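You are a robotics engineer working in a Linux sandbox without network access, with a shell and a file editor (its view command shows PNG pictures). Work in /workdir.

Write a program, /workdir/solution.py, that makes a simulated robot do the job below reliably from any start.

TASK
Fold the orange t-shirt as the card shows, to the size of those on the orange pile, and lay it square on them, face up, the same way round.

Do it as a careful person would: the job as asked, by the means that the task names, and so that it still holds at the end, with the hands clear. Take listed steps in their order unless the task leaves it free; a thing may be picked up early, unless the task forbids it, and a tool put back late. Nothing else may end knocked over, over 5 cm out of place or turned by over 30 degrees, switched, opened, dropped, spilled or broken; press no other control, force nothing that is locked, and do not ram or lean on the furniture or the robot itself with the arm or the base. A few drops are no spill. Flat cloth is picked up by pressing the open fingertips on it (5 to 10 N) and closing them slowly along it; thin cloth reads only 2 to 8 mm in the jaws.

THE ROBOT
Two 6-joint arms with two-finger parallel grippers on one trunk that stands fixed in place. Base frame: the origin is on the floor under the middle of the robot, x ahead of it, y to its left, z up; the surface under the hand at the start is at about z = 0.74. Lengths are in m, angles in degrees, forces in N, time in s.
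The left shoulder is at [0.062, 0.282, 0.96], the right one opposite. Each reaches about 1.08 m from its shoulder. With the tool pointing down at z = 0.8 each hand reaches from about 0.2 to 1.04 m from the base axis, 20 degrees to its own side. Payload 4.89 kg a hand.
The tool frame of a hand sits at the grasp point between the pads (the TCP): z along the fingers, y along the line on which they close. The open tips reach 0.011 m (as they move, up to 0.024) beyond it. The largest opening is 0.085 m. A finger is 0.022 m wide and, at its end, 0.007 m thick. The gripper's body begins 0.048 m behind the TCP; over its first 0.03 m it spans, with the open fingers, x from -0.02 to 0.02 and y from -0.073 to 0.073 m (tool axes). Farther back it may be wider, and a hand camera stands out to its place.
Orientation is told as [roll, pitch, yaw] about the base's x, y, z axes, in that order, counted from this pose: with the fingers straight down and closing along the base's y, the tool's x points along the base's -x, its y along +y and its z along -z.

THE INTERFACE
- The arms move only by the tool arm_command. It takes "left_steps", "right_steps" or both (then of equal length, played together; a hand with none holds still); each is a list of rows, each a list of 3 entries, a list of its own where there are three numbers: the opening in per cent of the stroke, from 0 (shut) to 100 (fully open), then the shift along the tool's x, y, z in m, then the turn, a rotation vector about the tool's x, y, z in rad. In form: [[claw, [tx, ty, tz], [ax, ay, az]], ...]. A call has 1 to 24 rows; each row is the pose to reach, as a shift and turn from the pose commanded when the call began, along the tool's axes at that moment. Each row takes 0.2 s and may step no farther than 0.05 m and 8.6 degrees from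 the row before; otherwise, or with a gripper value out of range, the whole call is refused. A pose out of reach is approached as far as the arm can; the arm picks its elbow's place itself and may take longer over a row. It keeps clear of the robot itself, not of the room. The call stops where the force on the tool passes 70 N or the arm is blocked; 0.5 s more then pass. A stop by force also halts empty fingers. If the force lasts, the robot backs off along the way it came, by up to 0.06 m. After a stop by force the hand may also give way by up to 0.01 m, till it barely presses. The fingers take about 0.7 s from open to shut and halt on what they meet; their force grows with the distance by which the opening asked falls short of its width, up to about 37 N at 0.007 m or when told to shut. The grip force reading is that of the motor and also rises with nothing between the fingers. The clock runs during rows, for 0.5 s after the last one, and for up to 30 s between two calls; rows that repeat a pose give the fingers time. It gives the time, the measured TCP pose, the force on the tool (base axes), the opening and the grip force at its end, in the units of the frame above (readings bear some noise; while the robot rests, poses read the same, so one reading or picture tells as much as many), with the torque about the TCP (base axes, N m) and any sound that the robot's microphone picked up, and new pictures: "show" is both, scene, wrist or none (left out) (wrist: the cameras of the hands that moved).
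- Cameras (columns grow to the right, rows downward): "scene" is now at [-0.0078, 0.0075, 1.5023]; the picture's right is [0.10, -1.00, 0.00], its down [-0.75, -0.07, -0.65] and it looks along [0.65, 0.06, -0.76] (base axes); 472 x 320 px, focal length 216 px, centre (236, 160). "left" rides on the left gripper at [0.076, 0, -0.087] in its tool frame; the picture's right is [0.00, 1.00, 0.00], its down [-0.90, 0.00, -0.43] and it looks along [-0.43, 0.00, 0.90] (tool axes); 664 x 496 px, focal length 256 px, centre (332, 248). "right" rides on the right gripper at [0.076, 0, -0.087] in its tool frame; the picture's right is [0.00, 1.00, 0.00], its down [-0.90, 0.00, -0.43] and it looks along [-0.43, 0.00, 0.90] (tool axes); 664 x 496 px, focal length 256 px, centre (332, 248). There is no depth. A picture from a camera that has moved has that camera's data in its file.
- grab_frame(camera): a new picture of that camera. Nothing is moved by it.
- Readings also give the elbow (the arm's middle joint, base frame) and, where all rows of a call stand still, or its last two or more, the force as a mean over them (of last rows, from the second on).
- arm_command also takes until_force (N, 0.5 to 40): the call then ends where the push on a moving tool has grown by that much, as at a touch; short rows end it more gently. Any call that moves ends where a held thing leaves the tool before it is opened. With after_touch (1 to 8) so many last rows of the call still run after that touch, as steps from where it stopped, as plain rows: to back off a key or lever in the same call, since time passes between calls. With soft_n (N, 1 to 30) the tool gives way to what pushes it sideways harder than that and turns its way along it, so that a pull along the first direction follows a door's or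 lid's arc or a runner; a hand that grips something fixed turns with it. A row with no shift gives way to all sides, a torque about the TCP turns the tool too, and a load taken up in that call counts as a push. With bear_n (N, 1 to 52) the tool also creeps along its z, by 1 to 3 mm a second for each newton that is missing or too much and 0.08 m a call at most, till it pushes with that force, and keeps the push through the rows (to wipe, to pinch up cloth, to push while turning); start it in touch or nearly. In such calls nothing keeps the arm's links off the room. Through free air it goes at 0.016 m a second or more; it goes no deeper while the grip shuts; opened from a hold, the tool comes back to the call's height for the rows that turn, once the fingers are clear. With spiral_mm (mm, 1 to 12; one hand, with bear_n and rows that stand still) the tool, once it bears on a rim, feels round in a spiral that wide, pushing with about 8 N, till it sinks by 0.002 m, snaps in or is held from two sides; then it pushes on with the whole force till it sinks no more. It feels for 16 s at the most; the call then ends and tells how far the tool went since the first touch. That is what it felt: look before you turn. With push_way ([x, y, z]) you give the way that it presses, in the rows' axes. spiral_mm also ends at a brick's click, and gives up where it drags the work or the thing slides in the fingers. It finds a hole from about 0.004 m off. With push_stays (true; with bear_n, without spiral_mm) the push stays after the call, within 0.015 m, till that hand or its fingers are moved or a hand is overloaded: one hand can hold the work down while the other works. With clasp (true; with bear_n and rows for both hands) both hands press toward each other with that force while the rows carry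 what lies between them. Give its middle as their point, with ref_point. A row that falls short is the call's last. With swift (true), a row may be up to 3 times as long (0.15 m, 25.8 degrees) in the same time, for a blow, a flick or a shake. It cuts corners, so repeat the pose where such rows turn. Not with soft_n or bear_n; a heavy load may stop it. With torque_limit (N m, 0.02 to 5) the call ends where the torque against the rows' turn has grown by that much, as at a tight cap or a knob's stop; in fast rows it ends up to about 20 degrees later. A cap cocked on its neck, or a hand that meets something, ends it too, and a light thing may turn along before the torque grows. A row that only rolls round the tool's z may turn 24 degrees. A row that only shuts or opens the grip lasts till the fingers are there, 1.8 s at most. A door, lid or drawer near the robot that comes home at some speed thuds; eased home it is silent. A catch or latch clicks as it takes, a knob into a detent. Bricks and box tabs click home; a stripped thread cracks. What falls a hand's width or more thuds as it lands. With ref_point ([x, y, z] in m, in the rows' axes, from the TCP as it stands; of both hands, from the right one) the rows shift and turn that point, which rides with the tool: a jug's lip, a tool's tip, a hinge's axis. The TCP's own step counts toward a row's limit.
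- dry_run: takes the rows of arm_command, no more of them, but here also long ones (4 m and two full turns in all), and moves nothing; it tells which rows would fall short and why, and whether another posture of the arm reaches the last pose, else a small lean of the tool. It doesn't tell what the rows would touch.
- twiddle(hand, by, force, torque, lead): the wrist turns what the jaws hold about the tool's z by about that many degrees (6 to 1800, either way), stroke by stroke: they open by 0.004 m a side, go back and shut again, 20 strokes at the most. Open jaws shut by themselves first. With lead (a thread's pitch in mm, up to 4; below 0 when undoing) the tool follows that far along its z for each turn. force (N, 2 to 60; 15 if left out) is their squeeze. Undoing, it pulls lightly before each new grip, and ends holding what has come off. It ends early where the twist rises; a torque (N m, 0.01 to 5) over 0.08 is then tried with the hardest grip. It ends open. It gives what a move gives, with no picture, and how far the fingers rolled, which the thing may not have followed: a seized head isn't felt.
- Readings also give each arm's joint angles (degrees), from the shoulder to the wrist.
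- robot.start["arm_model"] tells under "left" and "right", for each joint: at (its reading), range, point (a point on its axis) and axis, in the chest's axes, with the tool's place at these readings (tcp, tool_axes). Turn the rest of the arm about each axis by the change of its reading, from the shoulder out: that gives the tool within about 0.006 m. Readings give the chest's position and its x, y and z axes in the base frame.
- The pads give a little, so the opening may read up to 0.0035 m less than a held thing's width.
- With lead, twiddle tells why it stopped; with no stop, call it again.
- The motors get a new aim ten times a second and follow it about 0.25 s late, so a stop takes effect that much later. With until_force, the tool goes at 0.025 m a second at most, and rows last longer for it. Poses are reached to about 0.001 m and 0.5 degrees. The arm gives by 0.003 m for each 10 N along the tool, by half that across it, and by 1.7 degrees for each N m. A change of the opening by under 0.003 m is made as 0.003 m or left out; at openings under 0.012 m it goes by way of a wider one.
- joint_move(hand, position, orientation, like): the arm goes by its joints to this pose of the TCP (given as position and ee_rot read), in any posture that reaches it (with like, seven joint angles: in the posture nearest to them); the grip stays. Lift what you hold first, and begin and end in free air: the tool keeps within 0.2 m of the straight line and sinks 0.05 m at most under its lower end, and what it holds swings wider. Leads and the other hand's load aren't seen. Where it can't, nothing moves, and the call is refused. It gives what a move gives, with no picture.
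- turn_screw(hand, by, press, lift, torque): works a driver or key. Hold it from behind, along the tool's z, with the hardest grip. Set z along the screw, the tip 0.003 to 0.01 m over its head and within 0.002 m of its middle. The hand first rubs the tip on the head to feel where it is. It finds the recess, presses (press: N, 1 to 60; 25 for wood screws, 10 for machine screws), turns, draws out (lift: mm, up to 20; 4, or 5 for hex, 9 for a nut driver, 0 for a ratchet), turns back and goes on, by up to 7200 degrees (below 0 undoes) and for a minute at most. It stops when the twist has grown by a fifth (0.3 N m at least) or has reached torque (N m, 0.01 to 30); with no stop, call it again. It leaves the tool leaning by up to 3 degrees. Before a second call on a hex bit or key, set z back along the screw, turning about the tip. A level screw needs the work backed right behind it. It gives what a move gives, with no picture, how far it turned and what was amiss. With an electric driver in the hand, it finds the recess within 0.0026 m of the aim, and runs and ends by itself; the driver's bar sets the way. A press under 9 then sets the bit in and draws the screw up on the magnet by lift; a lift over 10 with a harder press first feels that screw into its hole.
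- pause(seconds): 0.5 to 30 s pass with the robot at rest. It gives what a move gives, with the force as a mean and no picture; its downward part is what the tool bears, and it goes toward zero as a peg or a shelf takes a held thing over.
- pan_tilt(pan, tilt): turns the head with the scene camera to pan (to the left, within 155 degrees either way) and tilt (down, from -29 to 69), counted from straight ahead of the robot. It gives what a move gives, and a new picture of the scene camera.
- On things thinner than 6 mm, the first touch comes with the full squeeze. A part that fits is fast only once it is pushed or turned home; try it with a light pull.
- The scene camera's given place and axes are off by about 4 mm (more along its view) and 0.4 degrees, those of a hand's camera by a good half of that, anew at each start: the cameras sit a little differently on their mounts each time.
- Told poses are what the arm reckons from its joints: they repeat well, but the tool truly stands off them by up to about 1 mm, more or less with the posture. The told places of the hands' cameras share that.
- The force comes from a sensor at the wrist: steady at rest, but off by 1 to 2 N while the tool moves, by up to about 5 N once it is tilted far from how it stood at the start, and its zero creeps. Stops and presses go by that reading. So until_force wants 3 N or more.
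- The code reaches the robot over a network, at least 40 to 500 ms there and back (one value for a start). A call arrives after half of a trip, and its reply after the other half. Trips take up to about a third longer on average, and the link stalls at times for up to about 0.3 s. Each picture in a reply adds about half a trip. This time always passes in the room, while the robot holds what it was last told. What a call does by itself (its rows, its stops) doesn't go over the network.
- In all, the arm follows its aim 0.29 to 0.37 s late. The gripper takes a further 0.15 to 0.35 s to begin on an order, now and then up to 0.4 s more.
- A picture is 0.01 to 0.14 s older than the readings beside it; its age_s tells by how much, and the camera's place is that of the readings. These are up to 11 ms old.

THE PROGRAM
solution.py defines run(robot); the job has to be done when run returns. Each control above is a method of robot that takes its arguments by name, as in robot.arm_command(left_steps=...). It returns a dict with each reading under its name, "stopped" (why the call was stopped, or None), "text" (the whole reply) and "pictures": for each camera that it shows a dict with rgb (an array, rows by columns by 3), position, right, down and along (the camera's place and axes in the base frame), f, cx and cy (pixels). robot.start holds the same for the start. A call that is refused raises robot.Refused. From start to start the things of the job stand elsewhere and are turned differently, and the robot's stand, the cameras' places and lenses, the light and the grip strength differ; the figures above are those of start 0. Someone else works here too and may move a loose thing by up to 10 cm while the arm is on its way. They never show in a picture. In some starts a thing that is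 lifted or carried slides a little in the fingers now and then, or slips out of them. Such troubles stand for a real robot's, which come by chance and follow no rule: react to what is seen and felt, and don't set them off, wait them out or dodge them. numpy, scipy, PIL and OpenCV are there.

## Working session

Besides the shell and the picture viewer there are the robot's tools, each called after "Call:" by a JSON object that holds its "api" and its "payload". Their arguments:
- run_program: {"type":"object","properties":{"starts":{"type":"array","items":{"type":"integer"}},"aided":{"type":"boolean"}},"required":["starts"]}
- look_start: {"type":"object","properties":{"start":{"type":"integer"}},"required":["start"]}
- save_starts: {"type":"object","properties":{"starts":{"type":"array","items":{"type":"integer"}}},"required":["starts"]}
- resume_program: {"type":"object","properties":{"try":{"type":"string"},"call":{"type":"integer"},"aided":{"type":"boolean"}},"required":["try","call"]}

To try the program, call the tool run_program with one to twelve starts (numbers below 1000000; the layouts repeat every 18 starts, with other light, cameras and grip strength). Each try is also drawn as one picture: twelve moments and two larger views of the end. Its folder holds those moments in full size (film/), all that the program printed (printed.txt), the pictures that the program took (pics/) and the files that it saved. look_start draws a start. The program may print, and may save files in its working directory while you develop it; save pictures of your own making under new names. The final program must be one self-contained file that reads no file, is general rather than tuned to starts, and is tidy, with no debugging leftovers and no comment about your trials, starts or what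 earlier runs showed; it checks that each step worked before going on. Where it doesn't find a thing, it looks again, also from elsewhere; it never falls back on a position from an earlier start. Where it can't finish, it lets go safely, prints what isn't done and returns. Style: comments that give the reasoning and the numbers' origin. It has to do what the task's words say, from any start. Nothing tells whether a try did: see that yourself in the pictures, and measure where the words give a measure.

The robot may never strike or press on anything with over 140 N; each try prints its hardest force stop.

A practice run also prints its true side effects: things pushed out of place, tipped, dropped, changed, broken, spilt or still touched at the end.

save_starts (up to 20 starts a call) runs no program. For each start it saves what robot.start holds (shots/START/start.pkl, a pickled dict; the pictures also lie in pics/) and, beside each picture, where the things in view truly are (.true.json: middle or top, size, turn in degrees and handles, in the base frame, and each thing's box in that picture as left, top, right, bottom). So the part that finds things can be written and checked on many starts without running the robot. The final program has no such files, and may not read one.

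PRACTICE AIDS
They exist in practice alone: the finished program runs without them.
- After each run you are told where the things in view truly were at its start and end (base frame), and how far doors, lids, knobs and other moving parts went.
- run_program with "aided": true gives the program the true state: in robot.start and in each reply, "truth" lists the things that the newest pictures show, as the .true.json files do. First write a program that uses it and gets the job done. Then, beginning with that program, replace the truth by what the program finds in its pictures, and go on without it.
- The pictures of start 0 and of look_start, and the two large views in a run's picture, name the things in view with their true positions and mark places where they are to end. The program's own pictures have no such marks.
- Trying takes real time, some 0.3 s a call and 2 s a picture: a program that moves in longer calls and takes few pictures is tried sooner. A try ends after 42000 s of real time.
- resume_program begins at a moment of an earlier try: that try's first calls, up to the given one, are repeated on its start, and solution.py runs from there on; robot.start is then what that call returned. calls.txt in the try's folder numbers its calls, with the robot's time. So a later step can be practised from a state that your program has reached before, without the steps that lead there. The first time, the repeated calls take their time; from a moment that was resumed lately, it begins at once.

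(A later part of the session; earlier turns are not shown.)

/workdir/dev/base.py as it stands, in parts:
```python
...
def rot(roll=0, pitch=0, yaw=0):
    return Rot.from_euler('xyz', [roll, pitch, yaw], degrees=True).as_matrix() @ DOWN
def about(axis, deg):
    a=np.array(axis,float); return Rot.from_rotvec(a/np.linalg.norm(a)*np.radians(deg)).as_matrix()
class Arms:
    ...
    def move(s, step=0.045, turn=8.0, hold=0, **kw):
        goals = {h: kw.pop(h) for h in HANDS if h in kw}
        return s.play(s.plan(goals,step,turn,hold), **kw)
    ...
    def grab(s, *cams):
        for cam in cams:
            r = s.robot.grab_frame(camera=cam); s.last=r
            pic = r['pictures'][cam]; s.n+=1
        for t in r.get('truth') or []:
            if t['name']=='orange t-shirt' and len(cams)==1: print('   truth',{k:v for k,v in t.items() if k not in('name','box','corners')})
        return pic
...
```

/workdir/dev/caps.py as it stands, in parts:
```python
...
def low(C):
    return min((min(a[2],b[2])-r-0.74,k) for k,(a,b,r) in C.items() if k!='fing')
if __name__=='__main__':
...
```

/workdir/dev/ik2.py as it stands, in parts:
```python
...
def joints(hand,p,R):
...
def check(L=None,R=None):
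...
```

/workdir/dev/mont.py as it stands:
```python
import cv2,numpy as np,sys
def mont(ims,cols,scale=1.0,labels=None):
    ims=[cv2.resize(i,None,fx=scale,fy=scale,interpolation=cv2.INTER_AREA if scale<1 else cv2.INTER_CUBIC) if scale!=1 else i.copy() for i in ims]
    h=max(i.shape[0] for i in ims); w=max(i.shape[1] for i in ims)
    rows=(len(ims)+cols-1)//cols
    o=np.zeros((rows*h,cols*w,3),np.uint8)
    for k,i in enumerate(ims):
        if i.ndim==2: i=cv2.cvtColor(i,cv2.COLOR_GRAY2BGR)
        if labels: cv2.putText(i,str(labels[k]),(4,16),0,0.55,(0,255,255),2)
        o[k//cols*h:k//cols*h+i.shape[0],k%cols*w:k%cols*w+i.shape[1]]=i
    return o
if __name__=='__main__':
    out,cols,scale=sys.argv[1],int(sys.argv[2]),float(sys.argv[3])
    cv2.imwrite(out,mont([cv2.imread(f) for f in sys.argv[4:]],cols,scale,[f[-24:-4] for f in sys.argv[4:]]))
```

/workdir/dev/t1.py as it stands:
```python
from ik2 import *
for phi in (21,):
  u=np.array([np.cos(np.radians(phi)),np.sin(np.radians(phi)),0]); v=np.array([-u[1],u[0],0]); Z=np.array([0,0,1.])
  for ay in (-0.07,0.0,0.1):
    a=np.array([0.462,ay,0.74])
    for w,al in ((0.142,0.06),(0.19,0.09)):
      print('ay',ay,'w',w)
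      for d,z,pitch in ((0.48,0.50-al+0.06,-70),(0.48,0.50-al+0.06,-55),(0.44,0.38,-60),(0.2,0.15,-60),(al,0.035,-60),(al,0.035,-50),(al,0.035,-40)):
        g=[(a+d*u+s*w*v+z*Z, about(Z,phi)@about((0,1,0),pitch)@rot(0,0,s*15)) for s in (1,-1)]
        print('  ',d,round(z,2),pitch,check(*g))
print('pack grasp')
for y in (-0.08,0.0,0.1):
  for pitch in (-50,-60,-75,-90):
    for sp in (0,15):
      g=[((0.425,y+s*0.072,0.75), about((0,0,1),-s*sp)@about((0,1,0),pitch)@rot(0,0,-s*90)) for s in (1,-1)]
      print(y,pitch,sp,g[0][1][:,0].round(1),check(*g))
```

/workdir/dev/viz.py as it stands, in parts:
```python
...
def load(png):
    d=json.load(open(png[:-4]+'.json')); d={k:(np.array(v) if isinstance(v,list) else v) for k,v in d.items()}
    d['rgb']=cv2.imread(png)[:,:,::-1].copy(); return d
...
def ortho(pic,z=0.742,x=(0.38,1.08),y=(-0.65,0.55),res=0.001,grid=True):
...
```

```bash
cd /workdir/dev; sed -i "s/return min((min(a\[2\],b\[2\])-r-0.74,k) for k,(a,b,r) in C.items() if k!='fing')/return min([(min(a[2],b[2])-r-0.74,k) for k,(a,b,r) in C.items() if k!='fing']+[(9,'-')])/" caps.py; python t1.py | sed -n '/pack grasp/,$p'; cat > t2.py <<'E'
from ik2 import *
print('on pile')
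for y in (-0.31,-0.43,-0.55):
  for x,z,pitch in ((0.5,1.03,-30),(0.5,1.03,0),(0.72,0.80,0),(0.72,0.80,20),(0.72,0.80,35)):
    for sp in (0,):
      g=[((x,y+s*0.072,z), about((1,0,0),-s*sp)@about((0,1,0),pitch)@rot(0,0,-s*90)) for s in (1,-1)]
      print(y,x,z,pitch,sp,check(*g))
E
python t2.py
```

```text
pack grasp
-0.08 -50 0 [-0.  1. -0.] l [ 50  50 124 211 126 -52] D0.38 low 9.000 -    | r [ 32  55 144 244 114 -68] D0.26 low 9.000 -    | gap 0.050 w2-w2
-0.08 -50 15 [ 0.3  1.  -0. ] l [ 45  51 129 226 113 -69] D0.35 low 9.000 -    | r [ 22  59 148 256  95 -85] D0.23 low 0.383 elbow| gap 0.094 w3-w3
-0.08 -60 0 [-0.  1. -0.] l [ 53  57 122 225 134 -56] D0.40 low 9.000 -    | r [ 34  64 140 259 119 -71] D0.28 low 9.000 -    | gap 0.051 w2-w2
-0.08 -60 15 [ 0.3  1.  -0. ] l [ 47  59 126 241 118 -72] D0.37 low 9.000 -    | r [ 23  69 144 273  97 -86] D0.25 low 0.005 fore | gap 0.098 w3-w3
-0.08 -75 0 [-0.  1. -0.] l [ 56  69 113 246 143 -69] D0.45 low 9.000 -    | r [ 37  75 131 278 126 -79] D0.34 low 9.000 -    | gap 0.022 elbow-elbow
-0.08 -75 15 [ 0.3  1.  -0. ] l [ 49  70 119 261 123 -80] D0.42 low 9.000 -    | r [ 24  80 136 292  98 -88] D0.31 low -0.064 fore | gap 0.102 fing-fing
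-0.08 -90 0 [-0.  1. -0.] l [ 56  79 100 269 146 -90] D0.53 low 9.000 -    | r [ 38  84 121 294 128 -90] D0.41 low 9.000 -    | gap -0.009 elbow-elbow
-0.08 -90 15 [ 0.3  1.  -0. ] l [ 50  79 108 278 125 -90] D0.48 low 9.000 -    | r [ 24  88 126 304  99 -90] D0.37 low -0.130 fore | gap 0.089 elbow-upper
0.0 -50 0 [-0.  1. -0.] l [ 43  51 135 226 121 -59] D0.32 low 9.000 -    | r [ 43  51 135 226 121 -59] D0.32 low 9.000 -    | gap 0.050 w2-w2
0.0 -50 15 [ 0.3  1.  -0. ] l [ 36  53 139 240 106 -76] D0.29 low 9.000 -    | r [ 36  53 139 240 106 -76] D0.29 low 9.000 -    | gap 0.087 elbow-elbow
0.0 -60 0 [-0.  1. -0.] l [ 45  59 131 241 128 -63] D0.34 low 9.000 -    | r [ 45  59 131 241 128 -63] D0.34 low 9.000 -    | gap -0.001 elbow-elbow
0.0 -60 15 [ 0.3  1.  -0. ] l [ 38  62 136 256 109 -78] D0.31 low 9.000 -    | r [ 38  62 136 256 109 -78] D0.31 low 9.000 -    | gap 0.033 elbow-elbow
0.0 -75 0 [-0.  1. -0.] l [ 48  71 123 262 136 -74] D0.39 low 9.000 -    | r [ 48  71 123 262 136 -74] D0.39 low 9.000 -    | gap -0.070 elbow-elbow
0.0 -75 15 [ 0.3  1.  -0. ] l [ 39  74 128 275 114 -83] D0.36 low 9.000 -    | r [ 39  74 128 275 114 -83] D0.36 low 9.000 -    | gap -0.020 elbow-elbow
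0.0 -90 0 [-0.  1. -0.] l [ 49  80 111 281 139 -90] D0.46 low 9.000 -    | r [ 49  80 111 281 139 -90] D0.46 low 9.000 -    | gap -0.102 elbow-elbow
0.0 -90 15 [ 0.3  1.  -0. ] l [ 40  82 118 290 115 -90] D0.42 low 9.000 -    | r [ 40  82 118 290 115 -90] D0.42 low 9.000 -    | gap -0.043 elbow-elbow
0.1 -50 0 [-0.  1. -0.] l [ 28  56 146 248 111 -71] D0.24 low 9.000 -    | r [ 52  50 122 208 127 -50] D0.40 low 9.000 -    | gap 0.050 w2-w2
0.1 -50 15 [ 0.3  1.  -0. ] l [ 18  61 150 260  92 -88] D0.22 low 0.049 fore | r [ 47  51 126 222 114 -68] D0.37 low 9.000 -    | gap 0.094 w3-w3
0.1 -60 0 [-0.  1. -0.] l [ 31  66 142 264 116 -73] D0.27 low 0.337 elbow| r [ 54  57 119 221 135 -55] D0.42 low 9.000 -    | gap 0.051 w2-w2
0.1 -60 15 [ 0.3  1.  -0. ] l [ 18  71 146 277  93 -88] D0.24 low 0.005 fore | r [ 49  59 124 237 119 -71] D0.39 low 9.000 -    | gap 0.098 w3-w3
0.1 -75 0 [-0.  1. -0.] l [ 34  77 133 283 122 -80] D0.32 low -0.062 fore | r [ 57  69 110 243 144 -68] D0.47 low 9.000 -    | gap 0.052 elbow-elbow
0.1 -75 15 [ 0.3  1.  -0. ] l [ 18  83 138 296  93 -89] D0.29 low -0.064 fore | r [ 51  70 116 258 125 -79] D0.43 low 9.000 -    | gap 0.102 fing-fing
0.1 -90 0 [-0.  1. -0.] l [ 35  85 123 298 125 -90] D0.39 low -0.130 fore | r [ 58  79  97 266 148 -90] D0.54 low 9.000 -    | gap 0.019 elbow-elbow
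0.1 -90 15 [ 0.3  1.  -0. ] l [ 19  90 128 308  94 -90] D0.36 low -0.130 fore | r [ 52  79 106 275 127 -90] D0.49 low 9.000 -    | gap 0.102 fing-fing
on pile
-0.31 0.5 1.03 -30 0 l [ 54  35  70 124 114 -40] D0.67 low 0.291 jaw  | r [ -18  -21  136  144   81 -106] D0.31 low 0.291 jaw  | gap 0.049 w2-w2
-0.31 0.5 1.03 0 0 l [ 46  43  47  90  90 -44] D0.75 low 0.315 jaw  | r [ -13   -8  114  106   90 -103] D0.45 low 0.315 jaw  | gap 0.051 w2-w2
-0.31 0.72 0.8 0 0 l [ 37  84   0  84  90 -53] D0.83 low 0.085 jaw  | r [ -8  37  95 131  90 -98] D0.55 low 0.085 jaw  | gap 0.054 w2-w2
-0.31 0.72 0.8 20 0 l [ 34  84   0  67  79 -58] D0.89 low 0.070 jaw  | r [ -7  45  76 101  93 -97] D0.65 low 0.070 jaw  | gap 0.055 w2-w2
-0.31 0.72 0.8 35 0 l [ 32  85   0  54  72 -63] D0.94 low 0.056 jaw  | r [ -7  54  59  78  94 -96] D0.71 low 0.056 jaw  | gap 0.056 w2-w2
-0.43 0.5 1.03 -30 0 l [ 59  54  36 107 115 -35] D0.78 low 0.291 jaw  | r [ -38  -20  134  138   72 -125] D0.32 low 0.291 jaw  | gap 0.031 w2-w2
-0.43 0.5 1.03 0 0 l [ 52  68   0  68  90 -38] D0.84 low 0.315 jaw  | r [ -28   -7  113  106   90 -118] D0.45 low 0.315 jaw  | gap 0.039 w2-w2
-0.43 0.72 0.8 0 0 l [ 42  85   0  85  90 -48] D0.92 low 0.085 jaw  | r [ -19   37   94  131   90 -109] D0.56 low 0.085 jaw  | gap 0.048 w2-w2
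-0.43 0.72 0.8 20 0 l [ 39  84   0  69  78 -53] D0.98 low 0.070 jaw  | r [ -17   45   75  101   96 -106] D0.65 low 0.070 jaw  | gap 0.051 w2-w2
-0.43 0.72 0.8 35 0 l [ 37  85   0  56  70 -58] D1.02 low 0.056 jaw  | r [ -15   55   58   79   99 -103] D0.72 low 0.056 jaw  | gap 0.053 w2-w2
-0.55 0.5 1.03 -30 0 l [ 62  73   0  88 116 -31] D0.88 low 0.291 jaw  | r [ -53  -13  128  134   66 -139] D0.36 low 0.291 jaw  | gap 0.009 w2-w2
-0.55 0.5 1.03 0 0 l [ 56  71   0  71  90 -34] D0.94 low 0.315 jaw  | r [ -41   -1  108  107   90 -131] D0.48 low 0.315 jaw  | gap 0.022 w2-w2
-0.55 0.72 0.8 0 0 l [ 47  85   0  85  90 -43] D1.01 low 0.085 jaw  | r [ -28   40   89  129   90 -118] D0.58 low 0.085 jaw  | gap 0.040 w2-w2
-0.55 0.72 0.8 20 0 l [ 44  85   0  70  76 -48] D1.07 low 0.070 jaw  | r [ -25   48   70  100   98 -114] D0.67 low 0.070 jaw  | gap 0.045 w2-w2
-0.55 0.72 0.8 35 0 l [ 42  86   0  58  67 -54] D1.11 low 0.056 jaw  | r [ -24   58   52   77  103 -110] D0.73 low 0.056 jaw  | gap 0.049 w2-w2
```

```bash
cd /workdir/dev; cat > t3.py <<'E'
import json,glob
from ik2 import *
for i in range(18):
    T={}
    for c in ('scene','left','right'):
        for t in json.load(open('../shots/%d/pics/000_%s.true.json'%(i,c)))['things']:
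            k=t['name']+('top' if t['name'].startswith('folded') and t['centre'][2]>0.76 else '')
            T[k]=t
    p=T['folded orange t-shirttop']; c=T['folding card']; s=T['orange t-shirt']
    a=np.radians(p['yaw']+90); u=np.array([np.cos(a),np.sin(a),0]); v=np.array([-u[1],u[0],0])
    g=np.array(p['centre'])+0.085*u+0.08*v; g[2]=0.805
    d=g-(0.06,0.42,0); d[2]=0; dist=np.linalg.norm(d); d/=dist
    out=[]
    for lean in (0,15,30,45,60):
        R=about(np.cross(d,(0,0,1)),lean)@rot(0,0,0)
        out.append('%.3f'%joints('left',g,R)[1])
    print(i,p['centre'][:2],p['yaw'],'card',c['centre'][:2],c['yaw'],'shirt',s['centre'][:2],'dist %.3f'%dist,out)
E
python t3.py
```

```text
0 [0.584, -0.321] -86.0 card [0.87, -0.339] -100.0 shirt [0.636, 0.08] dist 0.891 ['0.785', '0.722', '0.671', '0.638', '0.628']
1 [0.623, -0.496] -97.0 card [0.879, -0.483] -89.0 shirt [0.668, -0.044] dist 1.072 ['0.968', '0.905', '0.855', '0.821', '0.810']
2 [0.6, -0.489] -88.0 card [0.851, -0.498] -87.0 shirt [0.621, -0.095] dist 1.034 ['0.930', '0.867', '0.816', '0.783', '0.772']
3 [0.584, -0.383] -92.0 card [0.852, -0.467] -88.0 shirt [0.698, 0.018] dist 0.949 ['0.844', '0.782', '0.730', '0.697', '0.687']
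4 [0.623, -0.459] -78.0 card [0.895, -0.405] -91.0 shirt [0.691, -0.023] dist 1.005 ['0.900', '0.837', '0.787', '0.753', '0.743']
5 [0.589, -0.372] -91.0 card [0.856, -0.459] -86.0 shirt [0.666, 0.007] dist 0.942 ['0.837', '0.774', '0.723', '0.690', '0.680']
6 [0.587, -0.451] -93.0 card [0.848, -0.395] -89.0 shirt [0.657, 0.009] dist 1.006 ['0.901', '0.839', '0.788', '0.755', '0.744']Traceback (most recent call last):
  File "/workdir/dev/t3.py", line 9, in <module>
    p=T['folded orange t-shirttop']; c=T['folding card']; s=T['orange t-shirt']
                                       ~^^^^^^^^^^^^^^^^
KeyError: 'folding card'
```

```bash
cd /workdir/dev; sed -i "s/c=T\['folding card'\]/c=T.get('folding card',{'centre':[0,0],'yaw':0})/" t3.py; python t3.py
```

```text
0 [0.584, -0.321] -86.0 card [0.87, -0.339] -100.0 shirt [0.636, 0.08] dist 0.891 ['0.785', '0.722', '0.671', '0.638', '0.628']
1 [0.623, -0.496] -97.0 card [0.879, -0.483] -89.0 shirt [0.668, -0.044] dist 1.072 ['0.968', '0.905', '0.855', '0.821', '0.810']
2 [0.6, -0.489] -88.0 card [0.851, -0.498] -87.0 shirt [0.621, -0.095] dist 1.034 ['0.930', '0.867', '0.816', '0.783', '0.772']
3 [0.584, -0.383] -92.0 card [0.852, -0.467] -88.0 shirt [0.698, 0.018] dist 0.949 ['0.844', '0.782', '0.730', '0.697', '0.687']
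4 [0.623, -0.459] -78.0 card [0.895, -0.405] -91.0 shirt [0.691, -0.023] dist 1.005 ['0.900', '0.837', '0.787', '0.753', '0.743']
5 [0.589, -0.372] -91.0 card [0.856, -0.459] -86.0 shirt [0.666, 0.007] dist 0.942 ['0.837', '0.774', '0.723', '0.690', '0.680']
6 [0.587, -0.451] -93.0 card [0.848, -0.395] -89.0 shirt [0.657, 0.009] dist 1.006 ['0.901', '0.839', '0.788', '0.755', '0.744']
7 [0.628, -0.55] -90.0 card [0, 0] 0 shirt [0.634, -0.062] dist 1.104 ['1.000', '0.937', '0.887', '0.853', '0.842']
8 [0.589, -0.38] -92.0 card [0.847, -0.446] -90.0 shirt [0.682, 0.01] dist 0.950 ['0.845', '0.783', '0.731', '0.698', '0.688']
9 [0.596, -0.308] -91.0 card [0.863, -0.253] -86.0 shirt [0.682, 0.113] dist 0.900 ['0.794', '0.731', '0.680', '0.647', '0.637']
10 [0.579, -0.465] -90.0 card [0.875, -0.462] -89.0 shirt [0.637, -0.089] dist 1.006 ['0.902', '0.839', '0.788', '0.755', '0.744']
11 [0.628, -0.371] -87.0 card [0.887, -0.436] -89.0 shirt [0.686, 0.032] dist 0.959 ['0.854', '0.792', '0.740', '0.707', '0.697']
12 [0.587, -0.39] -91.0 card [0.856, -0.401] -90.0 shirt [0.709, 0.075] dist 0.955 ['0.850', '0.787', '0.736', '0.703', '0.693']
13 [0.606, -0.431] -96.0 card [0, 0] 0 shirt [0.657, 0.01] dist 1.009 ['0.904', '0.841', '0.790', '0.757', '0.747']
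14 [0.592, -0.451] -94.0 card [0.857, -0.464] -88.0 shirt [0.68, -0.047] dist 1.011 ['0.907', '0.844', '0.793', '0.760', '0.749']
15 [0.6, -0.377] -96.0 card [0.859, -0.42] -90.0 shirt [0.642, -0.001] dist 0.963 ['0.858', '0.796', '0.745', '0.711', '0.701']
16 [0.598, -0.41] -89.0 card [0.883, -0.403] -87.0 shirt [0.687, -0.014] dist 0.973 ['0.868', '0.805', '0.754', '0.721', '0.711']
17 [0.599, -0.322] -83.0 card [0.868, -0.286] -87.0 shirt [0.724, 0.108] dist 0.896 ['0.790', '0.727', '0.676', '0.643', '0.633']
```

```bash
cd /workdir/dev; python - <<'E'
from viz import *
from mont import mont
ims=[];lab=[]
for i in range(18):
    for c in ('left','right'):
        p=load('../shots/%d/pics/000_%s.png'%(i,c))
        ims.append(p['rgb'][::-1,::-1,::-1].copy()); lab.append('%d %s f%.0f'%(i,c,p['f']))
cv2.imwrite('out/a.png',mont(ims,6,0.42,lab))
E
```

```text
(no output)
```

View /workdir/dev/out/a.png

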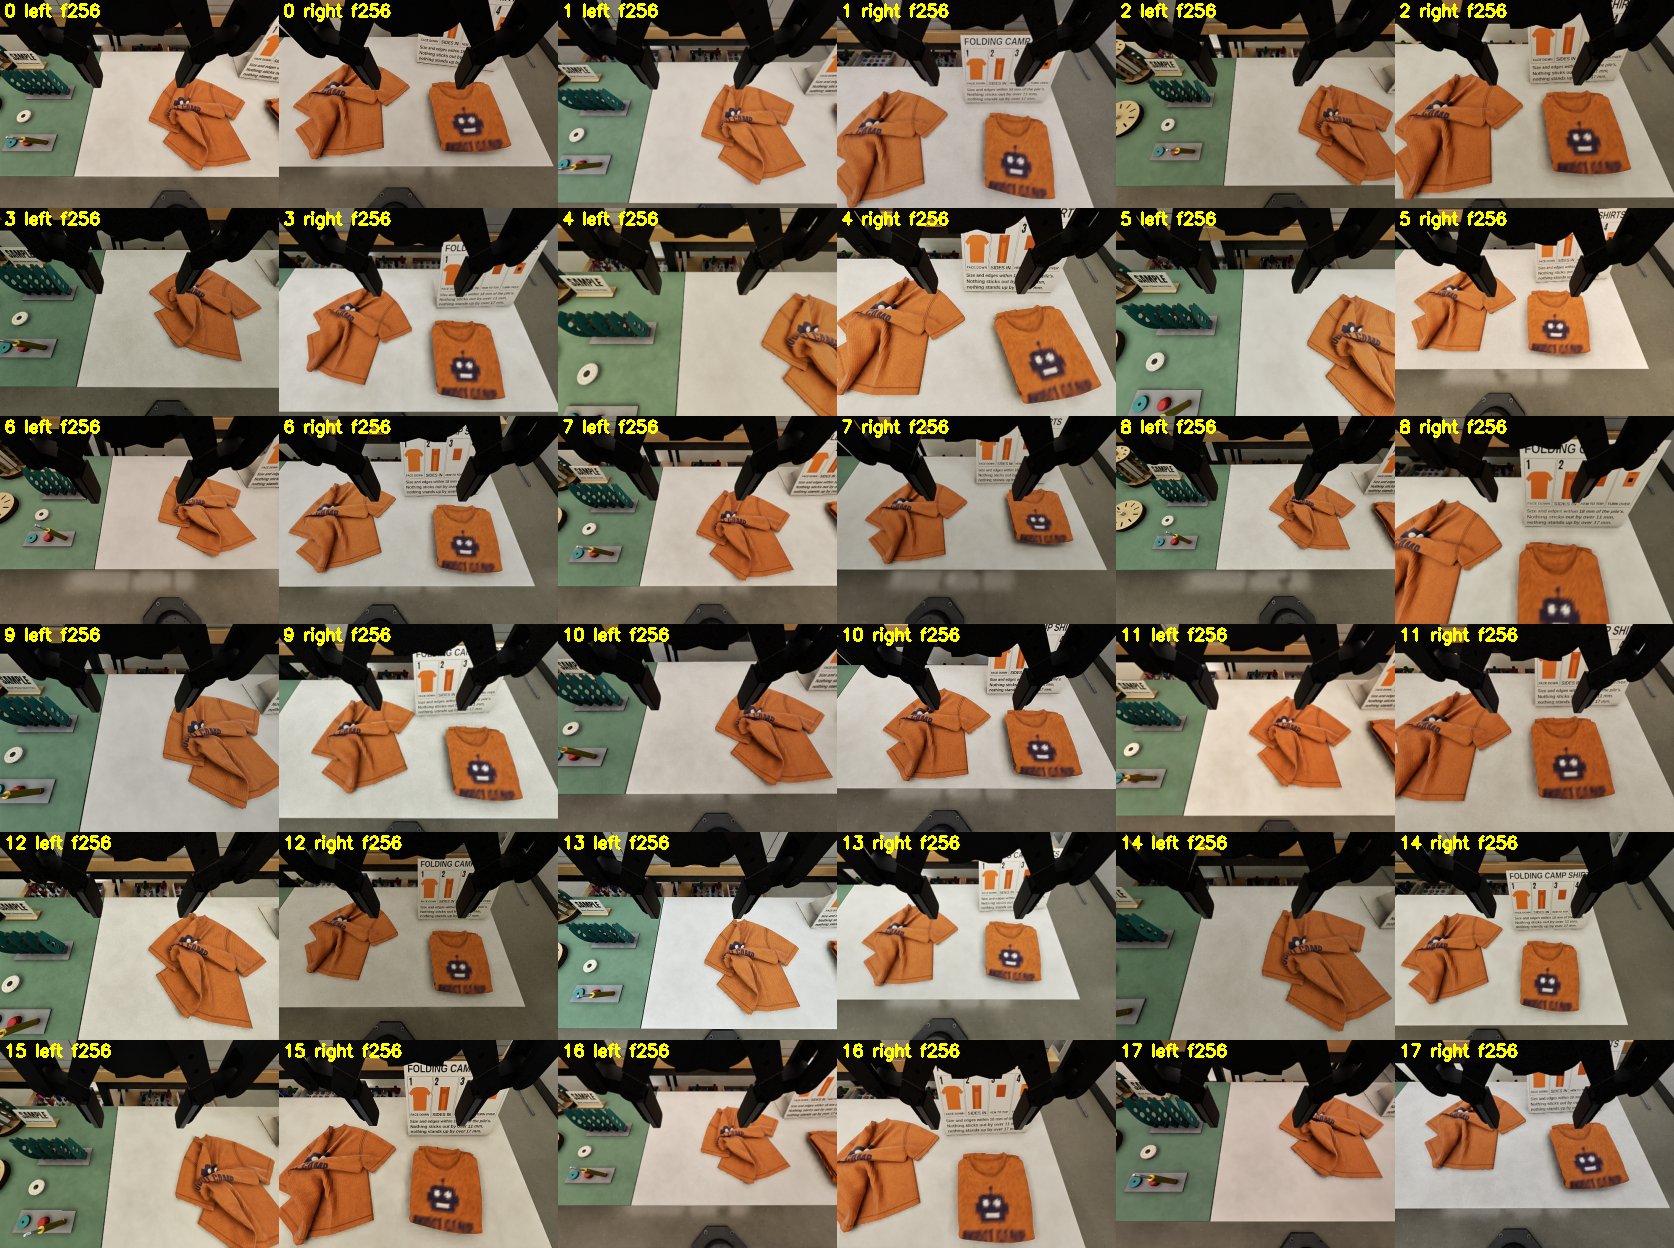

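```bash
cd /workdir; cat > dev/p8.py <<'E'
def run(robot):
    A = Arms(robot)
    A.move(left=((0.66,0.13,1.21),rot(0,0,0),100),right=((0.66,-0.40,1.10),rot(0,0,0),100),hold=1)
    A.grab('left','right')
E
cat dev/base.py dev/p8.py > solution.py
```

```text
(no output)
```

Call:
{"api": "run_program", "payload": {"starts": [0,1,2,4,7,9,12,14,17], "aided": true}}

```text
start 0: the program ran to its end; ended at 3 s after 3 calls; force stops 0; side effects: none; picture: runs/012_start0/film.png
truly, at the start (base frame, m): orange t-shirt middle [0.636, 0.08, 0.751], its own corners (two of the hem, then the upper outer ends) [[0.534, 0.212, 0.742], [0.478, -0.074, 0.742], [0.702, -0.138, 0.741], [0.622, 0.257, 0.741]], the middle of its top edge [0.808, 0.122, 0.742], 54% lying open; folded orange t-shirt middle [0.584, -0.321, 0.771], turned -86.0 degrees; folded orange t-shirt middle [0.597, -0.325, 0.75], turned -88.0 degrees; folding card middle [0.87, -0.339, 0.842], turned -100.0 degrees; lantern stem middle [0.53, 0.616, 0.808], turned -90.0 degrees; teal lantern rib middle [0.732, 0.598, 0.81], turned -180.0 degrees
truly, at the end (base frame, m): orange t-shirt middle [0.636, 0.08, 0.751], its own corners (two of the hem, then the upper outer ends) [[0.534, 0.212, 0.742], [0.478, -0.074, 0.742], [0.702, -0.138, 0.741], [0.622, 0.257, 0.741]], the middle of its top edge [0.808, 0.122, 0.742], 54% lying open; folded orange t-shirt middle [0.584, -0.321, 0.771], turned -86.0 degrees; folded orange t-shirt middle [0.597, -0.325, 0.75], turned -88.0 degrees; folding card middle [0.87, -0.339, 0.842], turned -100.0 degrees
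         t2.4 real 3 | l [0.6595, 0.1295, 1.2097] [0.0, -0.1, 0.0] F[0.1, -0.1, 0.6] w0.0853 g0 | r [0.6599, -0.4, 1.0999] [0.1, 0.0, 0.1] F[-0.5, 0.2, -0.3] w0.0853 g0

start 1: the program ran to its end; ended at 3 s after 3 calls; force stops 0; side effects: none; picture: runs/012_start1/film.png
truly, at the start (base frame, m): orange t-shirt middle [0.668, -0.044, 0.751], its own corners (two of the hem, then the upper outer ends) [[0.551, 0.075, 0.742], [0.529, -0.215, 0.742], [0.758, -0.253, 0.741], [0.632, 0.13, 0.741]], the middle of its top edge [0.834, 0.018, 0.742], 54% lying open; folded orange t-shirt middle [0.623, -0.496, 0.771], turned -97.0 degrees; folded orange t-shirt middle [0.632, -0.51, 0.75], turned -99.0 degrees; folding card middle [0.879, -0.483, 0.842], turned -89.0 degrees; teal lantern rib middle [0.732, 0.448, 0.81], turned -180.0 degrees; lantern stem middle [0.53, 0.466, 0.808], turned -90.0 degrees; teal lantern rib middle [0.732, 0.486, 0.81], turned -180.0 degrees
truly, at the end (base frame, m): orange t-shirt middle [0.668, -0.044, 0.751], its own corners (two of the hem, then the upper outer ends) [[0.551, 0.075, 0.742], [0.529, -0.215, 0.742], [0.758, -0.253, 0.741], [0.632, 0.13, 0.741]], the middle of its top edge [0.834, 0.018, 0.742], 54% lying open; folded orange t-shirt middle [0.623, -0.496, 0.771], turned -97.0 degrees; folded orange t-shirt middle [0.632, -0.51, 0.75], turned -99.0 degrees; folding card middle [0.879, -0.483, 0.842], turned -89.0 degrees
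         t1.8 real 3 | l [0.6597, 0.1304, 1.2102] [0.0, 0.0, 0.0] F[0.5, 0.4, -0.8] w0.0853 g0 | r [0.6596, -0.4004, 1.0997] [-0.1, -0.1, 0.0] F[0.1, 0.6, 0.2] w0.0853 g0

start 2: the program ran to its end; ended at 3 s after 3 calls; force stops 0; side effects: none; picture: runs/012_start2/film.png
truly, at the start (base frame, m): orange t-shirt middle [0.621, -0.095, 0.751], its own corners (two of the hem, then the upper outer ends) [[0.519, 0.038, 0.742], [0.462, -0.248, 0.742], [0.685, -0.314, 0.741], [0.607, 0.082, 0.741]], the middle of its top edge [0.793, -0.054, 0.742], 54% lying open; folded orange t-shirt middle [0.6, -0.489, 0.771], turned -88.0 degrees; folded orange t-shirt middle [0.61, -0.495, 0.75], turned -91.0 degrees; folding card middle [0.851, -0.498, 0.842], turned -87.0 degrees; lantern stem middle [0.53, 0.466, 0.808], turned -90.0 degrees; teal lantern rib middle [0.732, 0.448, 0.81], turned -180.0 degrees; teal lantern rib middle [0.732, 0.486, 0.81], turned -180.0 degrees; teal lantern rib middle [0.732, 0.524, 0.81], turned -180.0 degrees; stem holder middle [0.53, 0.524, 0.748], turned -90.0 degrees; teal lantern rib middle [0.732, 0.562, 0.81], turned -180.0 degrees
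truly, at the end (base frame, m): orange t-shirt middle [0.621, -0.095, 0.751], its own corners (two of the hem, then the upper outer ends) [[0.519, 0.038, 0.742], [0.462, -0.248, 0.742], [0.685, -0.314, 0.741], [0.607, 0.082, 0.741]], the middle of its top edge [0.793, -0.054, 0.742], 54% lying open; folded orange t-shirt middle [0.6, -0.489, 0.771], turned -88.0 degrees; folding card middle [0.851, -0.498, 0.842], turned -87.0 degrees; folded orange t-shirt middle [0.61, -0.495, 0.75], turned -91.0 degrees
         t2.1 real 2 | l [0.6598, 0.13, 1.21] [0.0, 0.0, 0.0] F[0.3, 1.0, -0.4] w0.0853 g0 | r [0.6595, -0.4002, 1.0998] [0.0, 0.1, 0.0] F[-0.5, 0.1, -0.1] w0.0853 g0

start 4: the program ran to its end; ended at 3 s after 3 calls; force stops 0; side effects: none; picture: runs/012_start4/film.png
truly, at the start (base frame, m): orange t-shirt middle [0.691, -0.023, 0.751], its own corners (two of the hem, then the upper outer ends) [[0.613, 0.125, 0.742], [0.509, -0.147, 0.742], [0.718, -0.249, 0.741], [0.707, 0.154, 0.741]], the middle of its top edge [0.868, -0.011, 0.742], 54% lying open; teal lantern rib middle [0.732, 0.498, 0.81], turned -180.0 degrees; teal lantern rib middle [0.732, 0.536, 0.81], turned -180.0 degrees; folded orange t-shirt middle [0.623, -0.459, 0.771], turned -78.0 degrees; teal lantern rib middle [0.732, 0.574, 0.81], turned -180.0 degrees; folded orange t-shirt middle [0.637, -0.458, 0.75], turned -81.0 degrees; folding card middle [0.895, -0.405, 0.842], turned -91.0 degrees; teal lantern rib middle [0.732, 0.612, 0.81], turned -180.0 degrees; lantern stem middle [0.53, 0.516, 0.808], turned -90.0 degrees; rib rack middle [0.735, 0.574, 0.75], turned -90.0 degrees; teal lantern rib middle [0.732, 0.65, 0.81], turned -180.0 degrees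; stem holder middle [0.53, 0.574, 0.748], turned -90.0 degrees
truly, at the end (base frame, m): orange t-shirt middle [0.691, -0.023, 0.751], its own corners (two of the hem, then the upper outer ends) [[0.613, 0.125, 0.742], [0.509, -0.147, 0.742], [0.718, -0.249, 0.741], [0.707, 0.154, 0.741]], the middle of its top edge [0.868, -0.011, 0.742], 54% lying open; folded orange t-shirt middle [0.623, -0.459, 0.771], turned -78.0 degrees; folded orange t-shirt middle [0.637, -0.458, 0.75], turned -81.0 degrees; folding card middle [0.895, -0.405, 0.842], turned -91.0 degrees
         t2.6 real 4 | l [0.6599, 0.1302, 1.2099] [0.0, 0.0, 0.0] F[0.2, 0.2, -0.3] w0.0851 g0 | r [0.6593, -0.4004, 1.1] [0.0, 0.0, 0.0] F[0.2, 0.2, -0.4] w0.0851 g0

start 7: the program ran to its end; ended at 3 s after 3 calls; force stops 0; side effects: none; picture: runs/012_start7/film.png
truly, at the start (base frame, m): orange t-shirt middle [0.634, -0.062, 0.751], its own corners (two of the hem, then the upper outer ends) [[0.531, 0.069, 0.742], [0.478, -0.218, 0.742], [0.702, -0.28, 0.741], [0.618, 0.115, 0.741]], the middle of its top edge [0.806, -0.018, 0.742], 54% lying open; folded orange t-shirt middle [0.628, -0.55, 0.771], turned -90.0 degrees; folded orange t-shirt middle [0.637, -0.558, 0.75], turned -93.0 degrees; lantern stem middle [0.53, 0.416, 0.808], turned -90.0 degrees; teal lantern rib middle [0.732, 0.398, 0.81], turned -180.0 degrees
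truly, at the end (base frame, m): orange t-shirt middle [0.634, -0.062, 0.751], its own corners (two of the hem, then the upper outer ends) [[0.531, 0.069, 0.742], [0.478, -0.218, 0.742], [0.702, -0.28, 0.741], [0.618, 0.115, 0.741]], the middle of its top edge [0.806, -0.018, 0.742], 54% lying open; folded orange t-shirt middle [0.628, -0.55, 0.771], turned -90.0 degrees; folding card middle [0.875, -0.481, 0.842], turned -89.0 degrees; folded orange t-shirt middle [0.637, -0.558, 0.75], turned -93.0 degrees
         t2.0 real 2 | l [0.6602, 0.1305, 1.2091] [0.1, 0.0, -0.1] F[-0.1, 0.8, -0.3] w0.0853 g0 | r [0.6605, -0.4002, 1.0995] [0.0, 0.1, 0.0] F[1.0, -0.1, 0.0] w0.0853 g0

start 9: the program ran to its end; ended at 3 s after 3 calls; force stops 0; side effects: none; picture: runs/012_start9/film.png
truly, at the start (base frame, m): orange t-shirt middle [0.682, 0.113, 0.751], its own corners (two of the hem, then the upper outer ends) [[0.553, 0.219, 0.742], [0.563, -0.072, 0.742], [0.795, -0.085, 0.741], [0.628, 0.282, 0.741]], the middle of its top edge [0.84, 0.193, 0.742], 54% lying open; teal lantern rib middle [0.732, 0.598, 0.81], turned -180.0 degrees; folded orange t-shirt middle [0.596, -0.308, 0.771], turned -91.0 degrees; lantern stem middle [0.53, 0.616, 0.808], turned -90.0 degrees; teal lantern rib middle [0.732, 0.636, 0.81], turned -180.0 degrees; folded orange t-shirt middle [0.605, -0.318, 0.75], turned -94.0 degrees; folding card middle [0.863, -0.253, 0.842], turned -86.0 degrees; teal lantern rib middle [0.732, 0.674, 0.81], turned -180.0 degrees; teal lantern rib middle [0.732, 0.712, 0.81], turned -180.0 degrees; rib rack middle [0.735, 0.674, 0.75], turned -90.0 degrees; stem holder middle [0.53, 0.674, 0.748], turned -90.0 degrees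; teal lantern rib middle [0.732, 0.75, 0.81], turned -180.0 degrees
truly, at the end (base frame, m): orange t-shirt middle [0.682, 0.113, 0.751], its own corners (two of the hem, then the upper outer ends) [[0.553, 0.219, 0.742], [0.563, -0.072, 0.742], [0.795, -0.085, 0.741], [0.628, 0.282, 0.741]], the middle of its top edge [0.84, 0.193, 0.742], 54% lying open; folded orange t-shirt middle [0.596, -0.308, 0.771], turned -91.0 degrees; folded orange t-shirt middle [0.605, -0.318, 0.75], turned -94.0 degrees; folding card middle [0.863, -0.253, 0.842], turned -86.0 degrees
         t2.6 real 3 | l [0.6602, 0.1295, 1.2094] [0.0, 0.0, 0.0] F[0.0, 0.2, -0.2] w0.0852 g0 | r [0.6596, -0.3998, 1.1001] [0.0, 0.0, 0.0] F[0.2, -0.1, -0.3] w0.0852 g0

start 12: the program ran to its end; ended at 3 s after 3 calls; force stops 0; side effects: none; picture: runs/012_start12/film.png
truly, at the start (base frame, m): orange t-shirt middle [0.709, 0.075, 0.751], its own corners (two of the hem, then the upper outer ends) [[0.651, 0.232, 0.742], [0.513, -0.025, 0.742], [0.707, -0.152, 0.741], [0.748, 0.249, 0.741]], the middle of its top edge [0.886, 0.064, 0.742], 54% lying open; folded orange t-shirt middle [0.587, -0.39, 0.771], turned -91.0 degrees; teal lantern rib middle [0.732, 0.548, 0.81], turned -180.0 degrees; folded orange t-shirt middle [0.597, -0.399, 0.75], turned -93.0 degrees; teal lantern rib middle [0.732, 0.586, 0.81], turned -180.0 degrees; lantern stem middle [0.53, 0.566, 0.808], turned -90.0 degrees; teal lantern rib middle [0.732, 0.624, 0.81], turned -180.0 degrees; folding card middle [0.856, -0.401, 0.842], turned -90.0 degrees; teal lantern rib middle [0.732, 0.662, 0.81], turned -180.0 degrees; rib rack middle [0.735, 0.624, 0.75], turned -90.0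 degrees
truly, at the end (base frame, m): orange t-shirt middle [0.709, 0.075, 0.751], its own corners (two of the hem, then the upper outer ends) [[0.651, 0.232, 0.742], [0.513, -0.025, 0.742], [0.707, -0.152, 0.741], [0.748, 0.249, 0.741]], the middle of its top edge [0.886, 0.064, 0.742], 54% lying open; folded orange t-shirt middle [0.587, -0.39, 0.771], turned -91.0 degrees; folding card middle [0.856, -0.401, 0.842], turned -90.0 degrees; folded orange t-shirt middle [0.597, -0.399, 0.75], turned -93.0 degrees
         t2.1 real 3 | l [0.6598, 0.1298, 1.2105] [0.0, 0.0, 0.0] F[0.1, 0.0, 0.3] w0.0851 g0 | r [0.6596, -0.3998, 1.1001] [0.1, 0.2, -0.1] F[-0.4, 0.7, -0.4] w0.0851 g0

start 14: the program ran to its end; ended at 2 s after 3 calls; force stops 0; side effects: none; picture: runs/012_start14/film.png
truly, at the start (base frame, m): orange t-shirt middle [0.68, -0.047, 0.751], its own corners (two of the hem, then the upper outer ends) [[0.552, 0.061, 0.742], [0.558, -0.23, 0.742], [0.789, -0.246, 0.741], [0.628, 0.123, 0.741]], the middle of its top edge [0.839, 0.031, 0.742], 54% lying open; folded orange t-shirt middle [0.592, -0.451, 0.771], turned -94.0 degrees; folded orange t-shirt middle [0.601, -0.463, 0.75], turned -97.0 degrees; teal lantern rib middle [0.732, 0.448, 0.81], turned -180.0 degrees; folding card middle [0.857, -0.464, 0.842], turned -88.0 degrees; teal lantern rib middle [0.732, 0.486, 0.81], turned -180.0 degrees; lantern stem middle [0.53, 0.466, 0.808], turned -90.0 degrees; teal lantern rib middle [0.732, 0.524, 0.81], turned -180.0 degrees
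truly, at the end (base frame, m): orange t-shirt middle [0.68, -0.047, 0.751], its own corners (two of the hem, then the upper outer ends) [[0.552, 0.061, 0.742], [0.558, -0.23, 0.742], [0.789, -0.246, 0.741], [0.628, 0.123, 0.741]], the middle of its top edge [0.839, 0.031, 0.742], 54% lying open; folded orange t-shirt middle [0.592, -0.451, 0.771], turned -94.0 degrees; folding card middle [0.857, -0.464, 0.842], turned -88.0 degrees; folded orange t-shirt middle [0.601, -0.463, 0.75], turned -97.0 degrees
         t1.9 real 3 | l [0.6593, 0.1303, 1.2106] [0.0, 0.0, 0.0] F[0.6, 0.0, 0.0] w0.0852 g0 | r [0.6593, -0.4002, 1.1002] [-0.1, 0.0, 0.0] F[0.0, 0.0, 0.0] w0.0852 g0

start 17: the program ran to its end; ended at 3 s after 3 calls; force stops 0; side effects: none; picture: runs/012_start17/film.png
truly, at the start (base frame, m): orange t-shirt middle [0.724, 0.108, 0.751], its own corners (two of the hem, then the upper outer ends) [[0.645, 0.255, 0.742], [0.543, -0.018, 0.742], [0.753, -0.118, 0.741], [0.739, 0.285, 0.741]], the middle of its top edge [0.901, 0.122, 0.742], 54% lying open; folded orange t-shirt middle [0.599, -0.322, 0.771], turned -83.0 degrees; lantern stem middle [0.53, 0.616, 0.808], turned -90.0 degrees; folded orange t-shirt middle [0.613, -0.323, 0.75], turned -85.0 degrees; teal lantern rib middle [0.732, 0.598, 0.81], turned -180.0 degrees; teal lantern rib middle [0.732, 0.636, 0.81], turned -180.0 degrees; teal lantern rib middle [0.732, 0.674, 0.81], turned -180.0 degrees; stem holder middle [0.53, 0.674, 0.748], turned -90.0 degrees; folding card middle [0.868, -0.286, 0.842], turned -87.0 degrees; teal lantern rib middle [0.732, 0.712, 0.81], turned -180.0 degrees; rib rack middle [0.735, 0.674, 0.75], turned -90.0 degrees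; teal lantern rib middle [0.732, 0.75, 0.81], turned -180.0 degrees
truly, at the end (base frame, m): orange t-shirt middle [0.724, 0.108, 0.751], its own corners (two of the hem, then the upper outer ends) [[0.645, 0.255, 0.742], [0.543, -0.018, 0.742], [0.753, -0.118, 0.741], [0.739, 0.285, 0.741]], the middle of its top edge [0.901, 0.122, 0.742], 54% lying open; folded orange t-shirt middle [0.599, -0.322, 0.771], turned -83.0 degrees; folded orange t-shirt middle [0.613, -0.323, 0.75], turned -85.0 degrees; folding card middle [0.868, -0.286, 0.842], turned -87.0 degrees
         t2.6 real 4 | l [0.6596, 0.1303, 1.2095] [0.0, 0.1, 0.0] F[0.0, 0.5, -0.2] w0.0852 g0 | r [0.6602, -0.4002, 1.0998] [0.1, 0.0, 0.0] F[0.3, 0.2, 0.2] w0.0852 g0
```

```bash
ls /workdir/runs
```

```text
002_start1
003_start0
004_start0
005_start0
006_start0
007_start0
008_start0
009_start0
010_start0
011_start0
012_start0
012_start1
012_start12
012_start14
012_start17
012_start2
012_start4
012_start7
012_start9
```

```bash
cd /workdir/dev; ls -l --time-style=full-iso ../runs/012*/film.png | awk '{print $7,$9}'; python - <<'E'
from viz import *
from mont import mont
ims=[];lab=[]
for i in (0,1,2,4,7,9,12,14,17):
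    f=sorted(glob.glob('../runs/012_start%d/pics/00[1-9]_left.png'%i))[0]
    ims.append(ortho(load(f),x=(0.36,1.05),y=(-0.7,0.6),res=0.0024,grid=False)); lab.append(str(i))
for i in (0,7,9):
    f=sorted(glob.glob('../runs/012_start%d/pics/00[1-9]_right.png'%i))[0]
    ims.append(ortho(load(f),z=0.781,x=(0.36,1.05),y=(-0.9,0.4),res=0.0024,grid=False)); lab.append(str(i))
cv2.imwrite('out/a.png',mont(ims,3,1,lab))
E
```

```text
00:00:00.000000000 ../runs/012_start0/film.png
00:00:00.000000000 ../runs/012_start1/film.png
00:00:00.000000000 ../runs/012_start12/film.png
00:00:00.000000000 ../runs/012_start14/film.png
00:00:00.000000000 ../runs/012_start17/film.png
00:00:00.000000000 ../runs/012_start2/film.png
00:00:00.000000000 ../runs/012_start4/film.png
00:00:00.000000000 ../runs/012_start7/film.png
00:00:00.000000000 ../runs/012_start9/film.png
```

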